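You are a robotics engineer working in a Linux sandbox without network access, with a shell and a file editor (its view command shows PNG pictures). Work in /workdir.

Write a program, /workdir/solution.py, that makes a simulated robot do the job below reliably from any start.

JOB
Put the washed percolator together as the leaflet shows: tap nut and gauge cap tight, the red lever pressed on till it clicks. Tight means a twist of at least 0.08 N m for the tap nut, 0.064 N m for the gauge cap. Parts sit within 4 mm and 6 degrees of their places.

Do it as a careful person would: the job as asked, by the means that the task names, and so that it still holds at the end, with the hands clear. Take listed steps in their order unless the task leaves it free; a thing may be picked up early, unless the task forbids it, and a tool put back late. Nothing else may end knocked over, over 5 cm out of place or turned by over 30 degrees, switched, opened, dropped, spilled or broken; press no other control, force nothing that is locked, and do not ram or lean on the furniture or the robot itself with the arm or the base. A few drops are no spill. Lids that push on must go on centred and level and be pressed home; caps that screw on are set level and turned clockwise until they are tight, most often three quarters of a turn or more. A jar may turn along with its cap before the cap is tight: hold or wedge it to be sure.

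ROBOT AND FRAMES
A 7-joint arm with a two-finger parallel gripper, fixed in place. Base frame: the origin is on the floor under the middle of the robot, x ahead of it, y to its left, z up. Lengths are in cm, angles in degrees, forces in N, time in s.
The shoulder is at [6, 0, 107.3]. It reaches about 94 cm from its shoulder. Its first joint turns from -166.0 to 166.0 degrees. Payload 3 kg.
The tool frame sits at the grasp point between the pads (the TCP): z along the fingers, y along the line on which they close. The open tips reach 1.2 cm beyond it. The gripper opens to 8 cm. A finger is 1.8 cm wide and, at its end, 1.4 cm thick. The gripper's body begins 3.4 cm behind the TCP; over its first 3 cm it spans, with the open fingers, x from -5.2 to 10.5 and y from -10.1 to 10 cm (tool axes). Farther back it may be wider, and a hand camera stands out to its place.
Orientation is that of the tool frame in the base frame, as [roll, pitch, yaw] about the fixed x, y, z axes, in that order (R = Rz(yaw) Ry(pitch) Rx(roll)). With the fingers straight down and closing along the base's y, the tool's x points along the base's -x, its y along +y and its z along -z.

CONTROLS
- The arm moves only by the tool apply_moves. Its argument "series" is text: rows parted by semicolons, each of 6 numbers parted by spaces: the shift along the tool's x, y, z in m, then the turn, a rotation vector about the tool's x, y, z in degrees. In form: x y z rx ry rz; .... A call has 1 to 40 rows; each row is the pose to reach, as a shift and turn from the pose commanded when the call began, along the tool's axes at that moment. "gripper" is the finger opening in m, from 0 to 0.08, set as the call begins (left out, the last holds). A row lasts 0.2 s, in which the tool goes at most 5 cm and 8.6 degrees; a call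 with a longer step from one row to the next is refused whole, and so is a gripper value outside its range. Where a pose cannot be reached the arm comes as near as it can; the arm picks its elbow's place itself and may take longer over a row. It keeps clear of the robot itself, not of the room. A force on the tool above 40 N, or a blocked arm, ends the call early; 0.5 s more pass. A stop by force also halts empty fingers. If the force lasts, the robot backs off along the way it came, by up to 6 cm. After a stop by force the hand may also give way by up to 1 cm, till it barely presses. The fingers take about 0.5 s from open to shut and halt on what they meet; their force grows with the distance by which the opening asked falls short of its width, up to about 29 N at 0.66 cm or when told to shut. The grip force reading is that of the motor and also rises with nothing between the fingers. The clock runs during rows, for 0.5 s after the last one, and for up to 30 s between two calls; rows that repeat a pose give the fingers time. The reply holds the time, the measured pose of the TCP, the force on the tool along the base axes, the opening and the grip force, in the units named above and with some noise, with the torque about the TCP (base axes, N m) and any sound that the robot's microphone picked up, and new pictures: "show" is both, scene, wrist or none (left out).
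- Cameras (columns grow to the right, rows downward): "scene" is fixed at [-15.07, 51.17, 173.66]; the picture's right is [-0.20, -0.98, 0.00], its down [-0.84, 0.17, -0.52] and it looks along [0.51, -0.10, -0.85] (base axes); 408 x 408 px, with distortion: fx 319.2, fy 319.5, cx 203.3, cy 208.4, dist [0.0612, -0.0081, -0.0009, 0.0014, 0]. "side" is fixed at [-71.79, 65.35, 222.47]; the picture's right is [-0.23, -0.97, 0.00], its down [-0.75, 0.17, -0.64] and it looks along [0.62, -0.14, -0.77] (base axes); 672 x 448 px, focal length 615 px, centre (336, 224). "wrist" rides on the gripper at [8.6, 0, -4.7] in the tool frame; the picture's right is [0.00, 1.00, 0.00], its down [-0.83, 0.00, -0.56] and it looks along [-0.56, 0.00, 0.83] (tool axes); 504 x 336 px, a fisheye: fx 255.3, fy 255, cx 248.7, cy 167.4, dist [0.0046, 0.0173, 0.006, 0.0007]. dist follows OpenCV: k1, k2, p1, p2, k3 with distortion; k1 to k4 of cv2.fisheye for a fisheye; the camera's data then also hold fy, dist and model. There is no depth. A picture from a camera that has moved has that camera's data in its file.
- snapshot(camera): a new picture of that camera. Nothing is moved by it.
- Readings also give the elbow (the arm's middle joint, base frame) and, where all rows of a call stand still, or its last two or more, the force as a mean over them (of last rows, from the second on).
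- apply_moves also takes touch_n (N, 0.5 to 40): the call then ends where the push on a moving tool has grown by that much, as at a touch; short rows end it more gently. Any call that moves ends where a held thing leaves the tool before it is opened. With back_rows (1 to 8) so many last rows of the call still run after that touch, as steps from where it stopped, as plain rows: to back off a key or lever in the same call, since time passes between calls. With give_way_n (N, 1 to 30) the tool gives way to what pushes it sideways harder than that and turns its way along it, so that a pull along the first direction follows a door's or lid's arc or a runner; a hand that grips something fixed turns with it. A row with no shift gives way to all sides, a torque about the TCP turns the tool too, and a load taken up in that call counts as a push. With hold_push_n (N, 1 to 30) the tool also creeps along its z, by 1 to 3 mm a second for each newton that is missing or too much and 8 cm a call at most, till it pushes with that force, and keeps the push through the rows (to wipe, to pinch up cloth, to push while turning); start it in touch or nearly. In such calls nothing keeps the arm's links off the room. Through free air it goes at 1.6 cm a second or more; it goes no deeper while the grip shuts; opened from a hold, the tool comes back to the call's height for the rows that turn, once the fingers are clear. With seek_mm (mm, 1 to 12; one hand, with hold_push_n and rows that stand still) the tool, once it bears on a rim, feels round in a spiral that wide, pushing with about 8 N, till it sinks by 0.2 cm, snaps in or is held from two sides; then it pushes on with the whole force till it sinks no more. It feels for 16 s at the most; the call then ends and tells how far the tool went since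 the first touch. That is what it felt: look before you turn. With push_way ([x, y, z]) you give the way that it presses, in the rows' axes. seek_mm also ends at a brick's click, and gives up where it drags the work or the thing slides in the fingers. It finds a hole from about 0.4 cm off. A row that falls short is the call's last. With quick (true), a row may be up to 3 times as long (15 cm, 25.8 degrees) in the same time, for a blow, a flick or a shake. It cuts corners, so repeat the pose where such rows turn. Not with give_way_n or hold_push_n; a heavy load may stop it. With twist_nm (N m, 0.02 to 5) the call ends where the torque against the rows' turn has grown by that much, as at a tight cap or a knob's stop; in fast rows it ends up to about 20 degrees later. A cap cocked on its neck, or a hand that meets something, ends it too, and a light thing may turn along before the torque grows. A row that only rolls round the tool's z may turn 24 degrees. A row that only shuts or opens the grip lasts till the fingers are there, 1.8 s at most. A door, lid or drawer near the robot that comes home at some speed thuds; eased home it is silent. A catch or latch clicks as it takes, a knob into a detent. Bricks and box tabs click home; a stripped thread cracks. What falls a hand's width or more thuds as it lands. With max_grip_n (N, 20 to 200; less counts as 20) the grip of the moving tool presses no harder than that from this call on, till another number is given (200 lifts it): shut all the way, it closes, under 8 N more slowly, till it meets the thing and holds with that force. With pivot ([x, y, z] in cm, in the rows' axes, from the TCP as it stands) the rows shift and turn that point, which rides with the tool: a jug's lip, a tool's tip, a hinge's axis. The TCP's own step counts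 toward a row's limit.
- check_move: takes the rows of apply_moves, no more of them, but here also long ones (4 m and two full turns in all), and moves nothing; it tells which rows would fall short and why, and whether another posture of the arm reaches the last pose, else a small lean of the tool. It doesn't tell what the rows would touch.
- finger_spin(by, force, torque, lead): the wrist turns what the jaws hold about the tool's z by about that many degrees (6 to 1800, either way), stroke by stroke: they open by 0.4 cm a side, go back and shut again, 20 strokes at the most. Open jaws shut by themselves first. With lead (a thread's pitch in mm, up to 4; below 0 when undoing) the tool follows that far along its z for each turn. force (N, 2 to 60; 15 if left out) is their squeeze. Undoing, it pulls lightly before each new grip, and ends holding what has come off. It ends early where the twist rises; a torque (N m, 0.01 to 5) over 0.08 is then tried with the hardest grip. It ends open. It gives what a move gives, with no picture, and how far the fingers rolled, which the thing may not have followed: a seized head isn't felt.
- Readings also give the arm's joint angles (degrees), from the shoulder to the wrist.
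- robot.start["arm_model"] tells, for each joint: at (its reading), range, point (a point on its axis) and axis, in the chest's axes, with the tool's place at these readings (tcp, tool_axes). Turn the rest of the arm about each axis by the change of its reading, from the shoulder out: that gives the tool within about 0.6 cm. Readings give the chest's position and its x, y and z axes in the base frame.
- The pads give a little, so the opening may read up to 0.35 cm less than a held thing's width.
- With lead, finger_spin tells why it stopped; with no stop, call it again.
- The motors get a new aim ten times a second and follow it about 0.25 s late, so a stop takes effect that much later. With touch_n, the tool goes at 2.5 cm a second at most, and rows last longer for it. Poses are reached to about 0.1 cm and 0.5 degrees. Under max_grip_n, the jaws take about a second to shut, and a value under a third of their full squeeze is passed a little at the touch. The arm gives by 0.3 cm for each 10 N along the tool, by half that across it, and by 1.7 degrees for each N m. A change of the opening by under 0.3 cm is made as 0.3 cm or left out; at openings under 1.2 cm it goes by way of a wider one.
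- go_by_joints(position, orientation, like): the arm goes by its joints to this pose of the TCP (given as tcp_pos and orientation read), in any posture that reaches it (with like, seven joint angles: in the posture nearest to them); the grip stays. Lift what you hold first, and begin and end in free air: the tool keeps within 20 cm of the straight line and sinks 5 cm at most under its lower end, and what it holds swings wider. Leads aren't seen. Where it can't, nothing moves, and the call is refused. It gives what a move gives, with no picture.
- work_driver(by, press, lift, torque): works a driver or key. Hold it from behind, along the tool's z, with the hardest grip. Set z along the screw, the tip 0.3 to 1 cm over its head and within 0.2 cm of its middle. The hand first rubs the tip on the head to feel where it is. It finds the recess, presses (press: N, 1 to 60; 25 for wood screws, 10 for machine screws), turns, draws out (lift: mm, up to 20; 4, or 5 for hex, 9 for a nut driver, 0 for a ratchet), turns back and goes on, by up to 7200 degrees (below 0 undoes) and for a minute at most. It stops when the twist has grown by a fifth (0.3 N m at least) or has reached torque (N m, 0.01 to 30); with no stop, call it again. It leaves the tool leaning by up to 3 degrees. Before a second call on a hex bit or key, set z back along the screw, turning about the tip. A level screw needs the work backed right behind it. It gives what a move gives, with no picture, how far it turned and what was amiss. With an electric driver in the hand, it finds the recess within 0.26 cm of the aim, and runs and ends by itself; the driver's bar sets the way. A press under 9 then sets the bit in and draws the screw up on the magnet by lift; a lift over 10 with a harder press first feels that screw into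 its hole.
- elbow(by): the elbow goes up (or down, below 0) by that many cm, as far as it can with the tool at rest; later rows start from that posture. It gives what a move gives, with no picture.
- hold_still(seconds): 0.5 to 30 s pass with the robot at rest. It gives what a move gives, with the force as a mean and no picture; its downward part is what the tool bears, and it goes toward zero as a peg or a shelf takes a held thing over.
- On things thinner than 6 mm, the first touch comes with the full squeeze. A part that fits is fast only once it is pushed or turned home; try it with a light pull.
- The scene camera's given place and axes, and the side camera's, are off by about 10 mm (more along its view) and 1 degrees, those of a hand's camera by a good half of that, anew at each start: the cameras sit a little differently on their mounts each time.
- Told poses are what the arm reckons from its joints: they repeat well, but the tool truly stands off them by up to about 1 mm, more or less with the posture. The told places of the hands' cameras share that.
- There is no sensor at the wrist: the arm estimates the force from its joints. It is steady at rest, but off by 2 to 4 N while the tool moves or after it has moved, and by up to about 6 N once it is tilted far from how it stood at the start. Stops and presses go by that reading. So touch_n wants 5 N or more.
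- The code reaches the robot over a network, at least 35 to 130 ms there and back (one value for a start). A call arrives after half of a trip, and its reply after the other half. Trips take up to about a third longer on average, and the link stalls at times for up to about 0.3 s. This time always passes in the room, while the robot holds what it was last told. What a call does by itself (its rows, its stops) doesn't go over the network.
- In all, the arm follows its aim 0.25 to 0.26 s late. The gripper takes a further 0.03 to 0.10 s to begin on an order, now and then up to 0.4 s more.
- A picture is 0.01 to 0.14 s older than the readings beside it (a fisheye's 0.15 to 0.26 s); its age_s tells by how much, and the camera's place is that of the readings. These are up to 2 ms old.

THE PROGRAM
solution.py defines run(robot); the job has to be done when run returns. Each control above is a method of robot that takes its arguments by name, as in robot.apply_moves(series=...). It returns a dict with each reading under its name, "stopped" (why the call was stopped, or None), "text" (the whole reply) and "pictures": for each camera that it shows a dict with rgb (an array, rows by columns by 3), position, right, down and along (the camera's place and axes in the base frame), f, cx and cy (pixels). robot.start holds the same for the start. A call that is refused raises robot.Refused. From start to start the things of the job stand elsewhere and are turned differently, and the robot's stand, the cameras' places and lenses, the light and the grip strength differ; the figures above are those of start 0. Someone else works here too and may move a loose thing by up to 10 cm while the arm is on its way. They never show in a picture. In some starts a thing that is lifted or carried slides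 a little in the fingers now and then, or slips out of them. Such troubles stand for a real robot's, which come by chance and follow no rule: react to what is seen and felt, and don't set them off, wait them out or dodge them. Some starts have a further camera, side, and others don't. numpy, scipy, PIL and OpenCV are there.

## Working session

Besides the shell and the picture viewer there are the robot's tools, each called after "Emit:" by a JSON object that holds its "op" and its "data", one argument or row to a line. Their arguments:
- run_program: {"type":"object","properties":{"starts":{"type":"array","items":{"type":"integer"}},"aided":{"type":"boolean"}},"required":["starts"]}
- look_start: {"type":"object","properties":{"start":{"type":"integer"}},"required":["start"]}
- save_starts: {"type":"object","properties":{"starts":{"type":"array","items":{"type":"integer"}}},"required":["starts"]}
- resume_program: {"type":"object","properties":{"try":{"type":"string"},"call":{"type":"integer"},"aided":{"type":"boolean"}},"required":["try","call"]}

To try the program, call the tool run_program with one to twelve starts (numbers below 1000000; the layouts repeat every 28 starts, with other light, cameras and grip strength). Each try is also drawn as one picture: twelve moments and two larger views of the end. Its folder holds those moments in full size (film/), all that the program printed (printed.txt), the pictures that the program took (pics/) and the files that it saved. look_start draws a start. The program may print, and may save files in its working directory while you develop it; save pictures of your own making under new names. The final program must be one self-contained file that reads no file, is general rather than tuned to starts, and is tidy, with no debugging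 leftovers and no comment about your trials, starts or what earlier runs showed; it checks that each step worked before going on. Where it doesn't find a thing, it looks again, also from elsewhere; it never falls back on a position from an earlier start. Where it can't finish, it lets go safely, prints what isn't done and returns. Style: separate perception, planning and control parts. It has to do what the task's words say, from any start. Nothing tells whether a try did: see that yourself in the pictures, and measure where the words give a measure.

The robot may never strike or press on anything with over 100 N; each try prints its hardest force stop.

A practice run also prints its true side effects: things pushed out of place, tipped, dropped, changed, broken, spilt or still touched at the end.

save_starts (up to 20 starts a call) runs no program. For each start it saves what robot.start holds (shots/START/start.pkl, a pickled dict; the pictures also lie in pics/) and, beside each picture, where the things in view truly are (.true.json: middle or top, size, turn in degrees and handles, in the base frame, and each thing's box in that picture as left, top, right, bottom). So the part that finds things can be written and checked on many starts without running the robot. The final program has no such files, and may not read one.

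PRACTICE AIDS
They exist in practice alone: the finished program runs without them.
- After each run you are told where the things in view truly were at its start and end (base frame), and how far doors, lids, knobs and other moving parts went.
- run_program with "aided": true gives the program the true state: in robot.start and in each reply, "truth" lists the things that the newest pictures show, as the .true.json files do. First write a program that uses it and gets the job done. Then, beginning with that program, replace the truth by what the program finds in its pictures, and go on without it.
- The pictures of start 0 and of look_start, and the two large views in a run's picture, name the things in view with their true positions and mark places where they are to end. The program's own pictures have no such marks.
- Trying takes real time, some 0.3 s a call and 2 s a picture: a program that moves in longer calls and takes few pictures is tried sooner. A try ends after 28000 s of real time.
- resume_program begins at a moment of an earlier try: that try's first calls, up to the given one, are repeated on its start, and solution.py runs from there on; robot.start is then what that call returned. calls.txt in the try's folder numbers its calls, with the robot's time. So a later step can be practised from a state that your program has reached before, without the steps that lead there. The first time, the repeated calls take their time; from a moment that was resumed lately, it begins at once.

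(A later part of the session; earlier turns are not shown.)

```bash
cd /workdir && ls && wc -l src/* dev/tail.py && cat dev/build.sh && cat src/a_geometry.py src/b_shapes.py
```

```text
__pycache__
dev
pics
runs
shots
solution.py
src
start0
view
  131 src/a_geometry.py
  177 src/b_shapes.py
  345 src/c_vision.py
  233 src/d_planning.py
  199 src/d_zgrasps.py
   85 src/e_arm.py
  139 src/f_eye.py
  175 src/g_job.py
   67 dev/tail.py
 1551 total
#!/bin/bash
cd /workdir; LC_ALL=C; cat $(ls src/*.py | sort) > solution.py
[ "$1" = final ] || cat dev/tail.py >> solution.py
python3 -m py_compile solution.py && wc -l solution.py
"""Puts the percolator together: tap, sight gauge, pump, basket, plate and lid.

Lengths are in cm, angles in degrees, forces in N. The file has four parts: the shapes of
the things, perception (hand camera), planning (arm model) and control (moves and job steps).
"""
from copy import copy
from dataclasses import dataclass
from functools import cached_property
from itertools import product

import cv2
import numpy as np
from scipy import ndimage
from scipy.spatial import ConvexHull
from scipy.spatial.transform import Rotation

# ======================================================================================
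# Geometry
# ======================================================================================

UP = np.array([0.0, 0.0, 1.0])


class Trouble(Exception):
    """A step did not go as it should."""


def norm(v):
    return np.linalg.norm(v, axis=-1)


def unit(v):
    v = np.asarray(v, float)
    return v / (norm(v)[..., None] + 1e-12)


def heading(angle):
    """The level unit vector at this azimuth."""
    a = np.radians(angle)
    return np.stack([np.cos(a), np.sin(a), np.zeros_like(a)], -1)


def azimuth(v):
    return np.degrees(np.arctan2(v[..., 1], v[..., 0]))


def wrap(angle):
    return (angle + 180.0) % 360.0 - 180.0


def angle_between(a, b):
    return np.degrees(np.arccos(np.clip(unit(a) @ unit(b), -1, 1)))


def at_height(p, z):
    return np.array([p[0], p[1], z])


def spin(axis, angle):
    """Rotation matrices about the coordinate axis 0, 1 or 2."""
    a = np.radians(angle)
    i, j = (axis + 1) % 3, (axis + 2) % 3
    R = np.zeros(np.shape(a) + (3, 3))
    R[..., axis, axis] = 1
    R[..., i, i] = R[..., j, j] = np.cos(a)
    R[..., j, i], R[..., i, j] = np.sin(a), -np.sin(a)
    return R


def from_rotvec(v):
    return Rotation.from_rotvec(np.array(v, float), degrees=True).as_matrix()


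def to_rotvec(R):
    return Rotation.from_matrix(R).as_rotvec(degrees=True)


class Pose:
    """A place p and axes R. Calling it maps points from its own frame to the outer one."""

    def __init__(self, p=(0, 0, 0), R=np.eye(3)):
        self.p, self.R = np.array(p, float), np.array(R, float)

    def __call__(self, points):
        return np.asarray(points, float) @ self.R.T + self.p

    def __matmul__(self, other):
        return Pose(self(other.p), self.R @ other.R)

    @property
    def axis(self):
        return self.R[:, 2]

    @property
    def tilt(self):
        return angle_between(self.axis, UP)

    def inverse(self):
        return Pose(-self.R.T @ self.p, self.R.T)

    def shifted(self, shift):
        return Pose(self.p + shift, self.R)

    def raised(self, height):
        return self.shifted(height * UP)

    def nudged(self, x, frame):
        """Shifted by x[:3] and turned by x[3:] about a frame's origin, along that frame's axes."""
        return frame @ Pose(x[:3], from_rotvec(x[3:])) @ frame.inverse() @ self


def grid(centre, reach, step, levels=(0.0,)):
    """Spots within a level distance of the centre, at these heights above it."""
    ticks = np.arange(-int(reach / step), int(reach / step) + 1) * step
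    offsets = np.stack(np.meshgrid(ticks, ticks, levels), -1).reshape(-1, 3)
    return centre + offsets[norm(offsets[:, :2]) <= reach + 1e-6]


def level_distance(a, b):
    return norm((a - b)[..., :2])


def hand_pose(p, facing, lean=0.0):
    """Fingers down at p with the camera towards `facing`; a positive lean lowers the camera."""
    return Pose(p, spin(2, facing) @ spin(0, 180.0) @ spin(1, -lean))


def facing_of(hand):
    return azimuth(hand.R[:, 1]) + 90


# ======================================================================================
# The shapes of the things
# ======================================================================================

EDGE = np.dtype([("point", float, 3), ("along", float, 3), ("faces", float, (2, 3)),
                 ("crease", bool), ("body", bool), ("ridge", bool), ("sunk", float)])


class Shape:
    """Convex bodies, each given by the planes of its faces, and points along visible edges."""

    def __init__(self, bodies=(), edges=()):
        self.bodies, self.edges = list(bodies), np.array(edges if len(edges) else [], EDGE)

    def __add__(self, other):
        return Shape(self.bodies + other.bodies, np.concatenate([self.edges, other.edges]))

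    def moved(self, pose):
        edges, back = self.edges.copy(), pose.inverse().p
        edges["point"] = pose(edges["point"])
        edges["along"], edges["faces"] = edges["along"] @ pose.R.T, edges["faces"] @ pose.R.T
        return Shape([np.column_stack([planes[:, :3] @ pose.R.T, planes[:, 3] + planes[:, :3] @ back])
                      for planes in self.bodies], edges)

    def around(self, point, reach):
        """The same bodies with only the edges near an upright line."""
        return Shape(self.bodies, self.edges[level_distance(self.edges["point"], point) < reach])

    def entry(self, eye, rays):
        """How far from the eye each ray enters a body; infinite where it passes them all."""
        nearest = np.full(rays.shape[:-1], np.inf)
        for planes in self.bodies:
            slope = rays @ planes[:, :3].T + 1e-12
            reach = -(planes[:, :3] @ eye + planes[:, 3]) / slope
            first, last = np.where(slope < 0, reach, 0).max(-1), np.where(slope > 0, reach, np.inf).min(-1)
            nearest = np.where(first < last - 0.02, np.minimum(first, nearest), nearest)
        return nearest

    def outline(self, eye):
        """The edge points that an eye at this place sees."""
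        edges = self.edges
        front = np.einsum("nkj,nj->nk", edges["faces"], eye - edges["point"]) > 0
        edges = edges[(front.sum(1) == 1) | (edges["crease"] & front.any(1))]
        rays = edges["point"] + edges["sunk"][:, None] * edges["faces"][:, 0] - eye
        return edges[self.entry(eye, unit(rays)) > norm(rays) - 0.12]


def hull(corners):
    body = ConvexHull(corners)
    normals, edges = body.equations[:, :3], []
    for i, neighbours in enumerate(body.neighbors):
        for j in neighbours[neighbours > i]:
            bend = normals[i] @ normals[j]
            if bend < 0.9999:
                a, b = body.points[np.intersect1d(body.simplices[i], body.simplices[j])]
                count = int(norm(b - a) / 0.3) + 1
                edges += [(a + (k + 0.5) / count * (b - a), unit(b - a), normals[[i, j]],
                           bend < 0.7, True, False, 0) for k in range(count)]
    return Shape([np.unique(body.equations.round(5), axis=0)], edges)


def spokes(radius):
    count = int(28 + 6 * radius)
    return heading(np.arange(count) * 360 / count)


def turned(*profile):
    """A convex body of revolution through (height, radius) pairs."""
    around = spokes(max(radius for _, radius in profile))
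    return hull(np.concatenate([radius * around + z * UP for z, radius in profile]))


def drum(bottom, top, radius):
    return turned((bottom, radius), (top, radius))


def box(xs, ys, zs, bevel=0.0):
    corners = np.array([[x, y, z] for x in xs for y in ys for z in zs], float)
    inward = bevel * np.sign(corners.mean(0) - corners)
    return hull(np.concatenate([corners + inward * cut for cut in 1 - np.eye(3)]))


def ring(z, radius, side=1, ridge=False, sunk=0.0):
    """A hole's edge or a thin bright ridge on an upper (side 1) or lower (-1) face at height z."""
    return Shape(edges=[(radius * spoke + (z - side * sunk) * UP, np.cross(UP, spoke), [side * UP] * 2,
                         True, False, ridge, sunk) for spoke in spokes(radius)])


# The pot's frame stands on the table under its middle, with x towards the tap.
TABLE_Z, TRAY_FLOOR, TRAY_LIP, RIM_Z, TAP_Z = 74.0, 0.8, 1.1, 24.6, 12.2
TAP, GAUGE = 17.47 * heading(0), 13.5 * heading(45)
POT_WALL = Shape([box((9.75, 10.0), (-1.8, 1.8), (0, RIM_Z - 0.2)).moved(Pose(R=spin(2, turn))).bodies[0]
                  for turn in range(0, 360, 20)])
POT_RIM = ring(RIM_Z - 0.07, 9.83, ridge=True)
POT_FITTINGS = (POT_WALL + (drum(8.9, TAP_Z, 1.59) + ring(TAP_Z, 1.09, sunk=0.25)).moved(Pose(TAP))
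                + (drum(22.3, RIM_Z, 1.04) + ring(RIM_Z, 0.64, sunk=0.16)).moved(Pose(GAUGE)))
POT = POT_FITTINGS + POT_RIM + ring(9.3, 2.82, ridge=True)

# Colours, as ranges of warmth (red over blue, %), greenness (%) and brightness.
PALE, DARK = ((-5, 3), (-2, 2), (70, 999)), ((-18, 4), (-4, 1), (0, 120))
RED, SKY = ((5, 99), (-99, -15), (40, 999)), ((-19, -9), (2, 8), (70, 999))
TRAY_BLUE = ((-20, -8), (-4, 0), (75, 999))


@dataclass(eq=False)
class Part:
    """A loose part. Its frame is at its foot, with z along its axis as it is fitted."""
    name: str
    shape: Shape
    tint: tuple
    bulk: tuple           # (bottom, top, radius) of the drums that cover it
    side: int             # of the pot where it is looked for first: 1 left, -1 right
    site: np.ndarray      # its axis in the pot's frame when it is fitted
    heights: tuple        # of its foot: as it enters, when it is let go or worked, and when home
    grip_z: float         # where the fingers take it,
    widths: tuple         # how wide it is there and wherever else it may be held,
    max_lean: float = 0   # and how far they may lean from its axis while it is fitted
    max_drop: float = 0   # how much higher it may be let go where the hand has no room
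    lying: tuple = ()     # (tilt, roll) in which it rests when it doesn't stand
    round: bool = True

    @property
    def length(self):
        return max(top for _, top, _ in self.bulk)

    @property
    def radius(self):
        return max(radius for _, _, radius in self.bulk)

    @property
    def middle(self):
        return UP * self.length / 2

    @property
    def opening(self):
        return max(self.widths) + 1.8

    @property
    def distance(self):
        """From how far the camera sees it best."""
        return 13 + 0.55 * max(self.length, 2 * self.radius)

    def lowest(self, pose):
        return pose(self.shape.edges["point"])[:, 2].min()

    def resting(self, R):
        """From the spot of a surface under its middle to its foot, as it rests with axes R."""
        return at_height(-R @ self.middle, -self.lowest(Pose(R=R)))


AXIS = np.zeros(3)
PLUNGER = Part("tap plunger", turned((0, 0.78), (0.35, 1.0), (2.05, 1.0)) + drum(2.05, 4.88, 0.5),
               PALE, ((0, 2.05, 1.0), (2.05, 4.88, 0.5)), 1, TAP, (TAP_Z, 9.9, 9.4),
               grip_z=4.2, widths=(1.0, 2.0), max_lean=45, max_drop=1.2, lying=((90, 0),))
NUT = Part("tap nut", drum(0, 1.83, 2.05) + ring(1.83, 0.53) + ring(0, 1.65, -1),
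           DARK, ((0, 1.83, 2.05),), 1, TAP, (14.3, 11.8, 11.2), grip_z=1.6, widths=(4.15,))
LEVER = Part("tap lever", drum(0, 1.77, 1.04) + box((-0.48, 0.48), (-0.95, 0.95), (1.5, 4.58), 0.17)
             + ring(0, 0.62, -1), RED, ((0, 1.77, 1.05), (1.77, 4.58, 1.0)), 1, TAP, (14.3, 13.6, 13.0),
             grip_z=3.5, widths=(1.9, 0.96, 2.08), lying=((91, 90), (100, 0), (76, 90)), round=False)
TUBE = Part("sight tube", drum(0, 16.6, 0.61), SKY, ((0, 16.6, 0.61),), -1, GAUGE, (RIM_Z, 10.2, 9.0),
            grip_z=16.0, widths=(1.2,), max_lean=45, lying=((90, 0),))
CAP = Part("gauge cap", drum(0, 3.02, 1.47) + ring(0, 1.1, -1), DARK, ((0, 3.02, 1.5),), 1, GAUGE,
           (25.8, 24.2, 23.7), grip_z=2.4, widths=(3.0,), lying=((90, 0),))
STEM = Part("pump stem", drum(0, 0.9, 2.22) + drum(0.9, 15.15, 0.49) + drum(7.0, 7.15, 1.32), PALE,
            ((0, 0.9, 2.22), (0.9, 15.15, 0.5), (6.8, 7.15, 1.32)), -1, AXIS, (9.3, 8.1, 8.0),
            grip_z=14.4, widths=(1.0,), max_lean=30, max_drop=0.6, lying=((97, 0),))
BASKET = Part("filter basket", drum(0, 5, 7) + ring(5, 0.9, sunk=0.1) + ring(5, 0.52, sunk=0.1), PALE,
              ((0, 5, 7),), -1, AXIS, (23.15, 16.8, 15.15), grip_z=4.8, widths=(1.8,), max_lean=15, max_drop=1.8)
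PLATE = Part("spreader plate", drum(0, 0.35, 7.19) + drum(0.35, 2.03, 1.08) + ring(2.03, 0.52), PALE,
             ((0, 0.35, 7.19), (0.35, 2.03, 1.08)), -1, AXIS, (23.15, 20.2, 20.1),
             grip_z=1.8, widths=(2.15,), max_lean=10, max_drop=1.2)
LID = Part("percolator lid", drum(0, 1.2, 9.4) + turned((1.2, 10.3), (2.7, 2)) + drum(3.6, 5.06, 1.66), PALE,
           ((0, 1.6, 10.3), (1.6, 2.7, 7), (2.7, 5.06, 1.66)), 1, AXIS, (RIM_Z, 23.4, 23.4),
           grip_z=4.3, widths=(3.3,))
PARTS = (PLUNGER, NUT, LEVER, TUBE, CAP, STEM, BASKET, PLATE, LID)
```

```bash
cd /workdir && cat src/e_arm.py src/f_eye.py src/g_job.py
```

```text
# ======================================================================================
# Control: the arm
# ======================================================================================


class Arm:
    """Moves the hand and keeps its latest readings."""

    def __init__(self, robot):
        self.robot, self.load = robot, NO_LOAD
        self.note(robot.start)

    def note(self, reply):
        turn = Rotation.from_euler("xyz", reply["orientation"], degrees=True)
        self.pose = Pose(reply["tcp_pos"], turn.as_matrix())
        self.q = np.array(reply["joint angles"], float)
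        self.width = reply["grip_width"]
        self.force = np.array(reply["contact_force"], float)
        self.stopped, self.text = reply["stopped"], reply["text"]

    def rows(self, poses, **options):
        """Runs rows through the poses; tells whether all of them ran without a stop."""
        base = self.pose
        while poses:
            batch, poses = poses[:40], poses[40:]
            steps = [base.inverse() @ pose for pose in batch]
            series = "; ".join(" ".join(f"{x:.5f}" for x in (*s.p / 100, *to_rotvec(s.R)))
                               for s in steps)
            self.note(self.robot.apply_moves(series=series, **options))
            base = batch[-1]
            if self.stopped or norm(self.pose.p - base.p) > 2.5:
                return False
        return True

    def run(self, *legs, **options):
        """Goes along the legs through free air, resting for a row after each."""
        if not self.rows([pose for leg in legs for pose in leg + leg[-1:]], **options):
            raise Trouble(f"a move ended early ({self.stopped or 'out of reach'})")

    def go(self, goal, step=3.0, **options):
        self.run(line(self.pose, goal, step), **options)

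    def settle(self, goal):
        """Takes out what the arm is still off a pose close by."""
        for _ in range(3):
            off = self.pose.inverse() @ goal
            if norm(off.p) < 0.04 and norm(to_rotvec(off.R)) < 0.3:
                return
            self.run(line(self.pose, goal))

    def feel(self, goal, force, slow=0.0):
        """Goes to a goal, the first `slow` cm very gently, until a touch; tells how far it is off."""
        length = norm(goal.p - self.pose.p)
        bend = Pose(self.pose.p + min(1, slow / (length + 1e-6)) * (goal.p - self.pose.p), goal.R)
        self.rows(line(self.pose, bend, 0.2) + line(bend, goal, 0.45), touch_n=force)
        return norm(goal.p - self.pose.p)

    def jaws(self, opening):
        self.rows([self.pose], gripper=float(np.clip(opening, 0, 8)) / 100)

    def travel(self, stations, space, opening=None, must=True):
        """Goes to the first station, in a posture from which the others can be passed."""
        goal = stations[0]
        if opening:
            self.jaws(opening)
        for route in routes(self.q, self.pose, stations, space, self.width, self.load):
            self.run(*route.first)
            if route.by_joints:
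                pose, posture = route.by_joints
                angles = Rotation.from_matrix(pose.R).as_euler("xyz", degrees=True)
                try:
                    self.note(self.robot.go_by_joints(position=pose.p.tolist(),
                                                      orientation=angles.tolist(),
                                                      like=posture.tolist()))
                except self.robot.Refused:
                    continue
                if self.stopped:
                    raise Trouble(f"a move by the joints ended early ({self.stopped})")
                self.go(goal)
            return True
        if must:
            raise Trouble("no free way to the place")
        return False


# ======================================================================================
# Control: looking
# ======================================================================================

LIKELY, SURE = 0.45, 0.55


def calibration_poses(pot):
    """Hand poses round the pot, rolled and leant so that the camera's mount shows in the pictures."""
    return [pot @ hand_pose(p, facing, lean) for p, facing, lean in (
        ((7, 0, 37.6), -90, 0), ((7, 0, 37.6), 0, 0), ((7, 0, 37.6), 90, 0), ((15, 0, 31.6), 50, 0),
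        ((15, 0, 31.6), -50, 0), ((9.9, -11.2, 32.3), -80, 20), ((4.9, 0, 36), 0, -30))]


class Eye:
    """Takes the hand camera to where it sees things, and keeps the scene up to date."""

    def __init__(self, robot, arm, scene):
        self.robot, self.arm, self.scene = robot, arm, scene
        self.calibration, self.mount = Calibration(), None

    def view(self):
        picture = self.robot.snapshot(camera="wrist")["pictures"]["wrist"]
        view = View(picture, self.arm.pose, self.arm.width, self.calibration)
        self.mount = view.hand.inverse() @ view.camera
        return view

    def views_from(self, hands, space):
        """Views from those of the hand poses that the arm can get to."""
        views = []
        for hand in hands:
            if self.arm.travel([hand], space, must=False):
                views.append(self.view())
        return views

    def survey(self):
        """Finds the pot from high up and calibrates the camera on it."""
        scene, high = self.scene, Space(TABLE_Z + RIM_Z + 4.5, [])
        self.arm.go(self.arm.pose.raised(max(0, high.floor + 12 - self.arm.pose.p[2])))
        for way in (25, -15, 65, 5, 45):
            self.calibration = Calibration()
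            views = self.views_from([hand_pose(at_height(SHOULDER + 42 * heading(way), 122), way + 180)], high)
            rough = views and find_pot(views[0])
            if rough:
                views += self.views_from(calibration_poses(rough), Space(rough.p[2] + RIM_Z + 1.5, []))
                self.calibration, pot, quality = calibrate(views, POT, rough)
                if len(views) >= 6 and quality > 0.62:
                    self.mount = views[0].hand.inverse() @ views[0].told @ self.calibration.correction
                    for part in scene.fitted:
                        scene.poses[part] = pot @ scene.pot.inverse() @ scene.poses[part]
                    scene.pot = pot
                    return
        raise Trouble("the percolator was not found")

    def look(self, target, distance, lean=0, turns=(40, -40)):
        """Views of a target from the robot's side of it, turned by these angles."""
        space, screen, views = self.scene.space(), self.scene.assembly(), []
        for turn in turns:
            options = viewpoints(self.mount, target, distance, azimuth(SHOULDER - target) + turn, lean, screen)
            option = cheapest(options, space, self.arm.width, self.arm.q, room=1.5)
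            views += self.views_from(option.stations if option else [], space)
        return [view.past(screen) for view in views]

    def overview(self, side, turns=(35, -35)):
        """Views of the table on one side of the pot, and its middle and reach."""
        middle, reach, distance = SIDES[side]
        centre = self.scene.pot(np.array(middle) + UP)
        return self.look(centre, distance, -15 if side == LEFT else 0, turns), centre, reach

    def take_stock(self):
        """Notes where the parts are, the wide ones first, so that the arm can keep clear of them."""
        for side in (LEFT, RIGHT):
            views, centre, reach = self.overview(side)
            for part in sorted(PARTS, key=lambda part: -part.radius):
                if part.side == side and views:
                    found = search(part, views, self.scene.open_spots(part, centre, reach, 0.4))
                    if found and found[0].quality > SURE:
                        self.scene.poses[part] = found[0].pose
        for part in PARTS:
            if part not in self.scene.poses:
                self.locate(part)

    def guesses(self, part):
        """Where a loose part may be: where it was, else wherever new views suggest."""
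        if part in self.scene.poses:
            yield self.scene.poses[part]
            del self.scene.poses[part]
        for turns, side in product(((35, -35), (0, 90, -90)), (part.side, FRONT, -part.side)):
            views, centre, reach = self.overview(side, turns)
            found = search(part, views, self.scene.open_spots(part, centre, reach, 0.4)) if views else []
            while found and found[0].quality > LIKELY:
                best = found[0].pose
                self.scene.poses[part] = best
                yield best
                del self.scene.poses[part]
                found = [s for s in found if level_distance(s.pose(part.middle), best(part.middle)) > 2]

    def locate(self, part):
        """The pose of a loose part, from close by."""
        for guess in self.guesses(part):
            middle = guess(part.middle)
            views = self.look(middle, part.distance)
            if len(views) < 2:
                views += self.look(middle, part.distance, turns=(0, 90, -90))
            found = search(part, views, grid(at_height(middle, self.scene.table), 1.6, 0.2, (0, TRAY_FLOOR)))
            if found and found[0].quality > SURE:
                pose = found[0].pose
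                if part is CAP and pose.tilt > 45:
                    pose = self.open_end_down(part, pose)
                self.scene.poses[part] = pose = squared(part, pose)
                return pose
        raise Trouble(f"the {part.name} was not found")

    def open_end_down(self, part, pose):
        """The pose of a lying part whose ends look alike from above, with its foot at the open one."""
        hollow = []
        for z, way in ((0, -pose.axis), (part.length, pose.axis)):
            end = pose(z * UP)
            views = self.look(end, part.distance, 20, [azimuth(way) - azimuth(SHOULDER - end)])
            hollow.append(hollowness(part, pose, z, views[0]) if views else 0.15)
        return pose if hollow[0] > hollow[1] else pose @ Pose(part.length * UP, spin(1, 180))

    def confirm(self, part, pose):
        """The part's pose as the camera sees it from here, just before it is taken."""
        view = self.view().past(self.scene.assembly())
        seen = refine(part.shape, pose, [view], (0.15, 0.15, 0.02, 0.01, 0.01, 0.01), Pose(pose.p))
        if agreement(part.shape, seen, [view], part.tint, 0.25) < LIKELY - 0.1:
            raise Trouble(f"the {part.name} is no longer where it was")
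        return seen

    def on_seat(self, part, turn):
        """The pose of a part that was let go on its seat, or None if it isn't there."""
        entry, _, home = part.heights
        seat = Pose(self.scene.seat(part, home), spin(2, turn))
        views = self.look(seat(part.length * UP), part.distance)
        found = search_seat(part, views, seat, min(entry - home + 1, 9))
        return found.pose if found.quality > LIKELY else None


# ======================================================================================
# Control: the job
# ======================================================================================

TOUCH, PRESS = 8.0, 30.0
TIGHT_TWIST, PITCH = 0.12, 3.0    # N m, and mm for each turn
SEARCH = [np.zeros(3)] + [radius * heading(way) for radius, count in ((0.1, 5), (0.22, 8))
                          for way in np.arange(count) * 360 / count]


class Job:
    """The leaflet's steps."""

    def __init__(self, robot):
        self.robot, self.arm, self.scene = robot, Arm(robot), Scene()
        self.eye = Eye(robot, self.arm, self.scene)
        self.grip = None

    # Taking and setting down

    def hold(self, part, grip):
        self.scene.held, self.grip = part, grip
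        self.arm.load = moved_balls(balls(part), grip) if part else NO_LOAD

    def pick(self, part, pose, take):
        arm = self.arm
        arm.travel(take.stations, self.scene.space(without=part), opening=part.opening)
        seen = self.eye.confirm(part, pose)
        hand = take.hand.shifted(seen.p - pose.p)
        arm.settle(take.stations[0].shifted(seen.p - pose.p))
        if arm.feel(hand, TOUCH) > (0.35 if pose.tilt < 30 else 1.0):
            raise Trouble(f"the fingers met something on the way to the {part.name}")
        grip = centred(part, arm.pose.inverse() @ seen)
        arm.jaws(0)
        if min(abs(arm.width + 0.1 - width) for width in part.widths) > 0.3:
            raise Trouble(f"the fingers missed the {part.name}")
        del self.scene.poses[part]
        self.hold(part, grip)
        arm.go(arm.pose.raised(5), step=1.2)
        self.check_hold(self.eye.view())

    def check_hold(self, view):
        part = self.scene.held
        found = sight_held(part, view, self.grip)
        if self.arm.width < min(part.widths) / 2:
            raise Trouble(f"the {part.name} slipped out of the fingers")
        self.hold(part, found.pose)

    def let_go(self):
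        part = self.scene.held
        self.scene.poses[part] = self.arm.pose @ self.grip
        self.arm.jaws(self.arm.width + 1.6)
        self.hold(None, None)

    def set_down(self, put):
        self.arm.travel(put.stations, self.scene.space())
        self.arm.feel(put.hand.raised(0.05), TOUCH)
        self.let_go()
        self.arm.go(put.stations[2], step=1.2)

    def rearrange(self, part, pose):
        """Brings a part that can't be fitted as it is nearer to standing upright on the blue tray."""
        scene, near = self.scene, self.arm.q
        views, centre, _ = self.eye.overview(LEFT)
        spots = tray_spots(views, at_height(centre, scene.table + TRAY_FLOOR), 3.0)
        space = scene.space(without=part)
        flat = abs(part.lowest(pose) - scene.table - TRAY_FLOOR) < 0.3 and pose.tilt > 84
        upright = (lambda grip: standings(part, grip, spots))
        if pose.tilt < 30:
            ways = [(standing_holds(part, pose, 45, False), upright)]
        else:
            ways = [(end_holds(part, pose), upright),
                    (waist_holds(part, pose), lambda grip: layings(part, grip, spots, space, near))]
        for holds, places in ways if flat else ways[::-1]:
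            plan = plan_transfer(part, pose, holds, places, space, near)
            if plan:
                self.pick(part, pose, plan[0])
                return self.set_down(plan[1])
        raise Trouble(f"no way to take the {part.name}")

    # Fitting

    def fetch(self, part):
        """Takes a part so that it can be fitted; returns the way to its seat."""
        for _ in range(5):
            pose = self.eye.locate(part)
            if pose.tilt < 30:
                holds = standing_holds(part, pose, part.max_lean, True)
            else:
                holds = end_holds(part, pose) if part.max_lean > 40 else []
            plan = plan_transfer(part, pose, holds, lambda grip: seatings(self.scene, part, grip),
                                 self.scene.space(without=part), self.arm.q)
            if plan:
                self.pick(part, pose, plan[0])
                return
            self.rearrange(part, pose)
        raise Trouble(f"the {part.name} would not stand")

    def aim(self, part):
        """Carries the held part over its seat; returns the hand's pose that sets it there."""
        scene, arm = self.scene, self.arm
        space = scene.space()
        put = cheapest(seatings(scene, part, self.grip), space, part.opening, arm.q)
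        if not put:
            raise Trouble(f"no way to the {part.name}'s seat")
        foot = (put.hand @ self.grip).p
        arm.travel(put.stations, space)
        view = self.eye.view()
        self.check_hold(view)
        if part.site.any():
            foot = foot + seat_shift(scene.assembly().around(foot, 3), view.past(part.shape.moved(view.hand @ self.grip)))
        return placing(self.grip, foot, facing_of(put.hand))

    def insert(self, part, goal, slack):
        """Lowers the held part to the goal, trying round about wherever it is held up."""
        arm, depth = self.arm, part.heights[0] - part.heights[1]
        arm.go(goal.raised(depth + 0.5))
        lowest, centre, tries = depth + 0.5, goal, iter(SEARCH)
        while (offset := next(tries, None)) is not None:
            arm.settle(centre.shifted(offset).raised(lowest))
            left = arm.feel(centre.shifted(offset), TOUCH, slow=1.2)
            if left < slack:
                return
            if left < lowest - 1.0:
                centre, tries = centre.shifted(offset), iter(SEARCH[1:])
            lowest = left + 0.4
            arm.go(arm.pose.raised(0.5))
        raise Trouble(f"the {part.name} does not go on")

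    def screw(self, part, stroke, strokes):
        """Turns a part clockwise until the twist has risen twice in a row."""
        arm, tight = self.arm, 0
        facing = facing_of(arm.pose)
        self.scene.poses[part] = arm.pose @ self.grip
        self.hold(None, None)
        for _ in range(strokes):
            arm.note(self.robot.finger_spin(by=stroke, force=15, torque=TIGHT_TWIST, lead=PITCH))
            tight = tight + 1 if "twist" in (arm.stopped or "") else 0
            if tight == 2:
                return
            if stroke == STROKE:
                arm.go(hand_pose(arm.pose.p, facing))
        raise Trouble(f"the {part.name} does not get tight")

    def press(self, part):
        self.arm.feel(self.arm.pose.raised(-1.8), PRESS, slow=2)

    def fit(self, part):
        arm = self.arm
        self.fetch(part)
        goal = self.aim(part)
        self.insert(part, goal, 0.5)
        if part in (NUT, CAP):
            arm.feel(goal.raised(-0.8), TOUCH, slow=2)
            self.screw(part, *((STROKE, 30) if part is NUT else (720, 6)))
        else:
            if part in (LEVER, LID):
                self.press(part)
            self.let_go()
        turn = azimuth(self.scene.poses[part].R[:, 0])
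        arm.go(arm.pose.raised(4), step=1.2)
        pose = self.eye.on_seat(part, turn)
        self.scene.poses[part] = pose
        self.scene.fitted.append(part)


def run(robot):
    job = Job(robot)
    try:
        job.eye.survey()
        job.eye.take_stock()
        for part in PARTS:
            job.fit(part)
    except Trouble as trouble:
        print(trouble)
```

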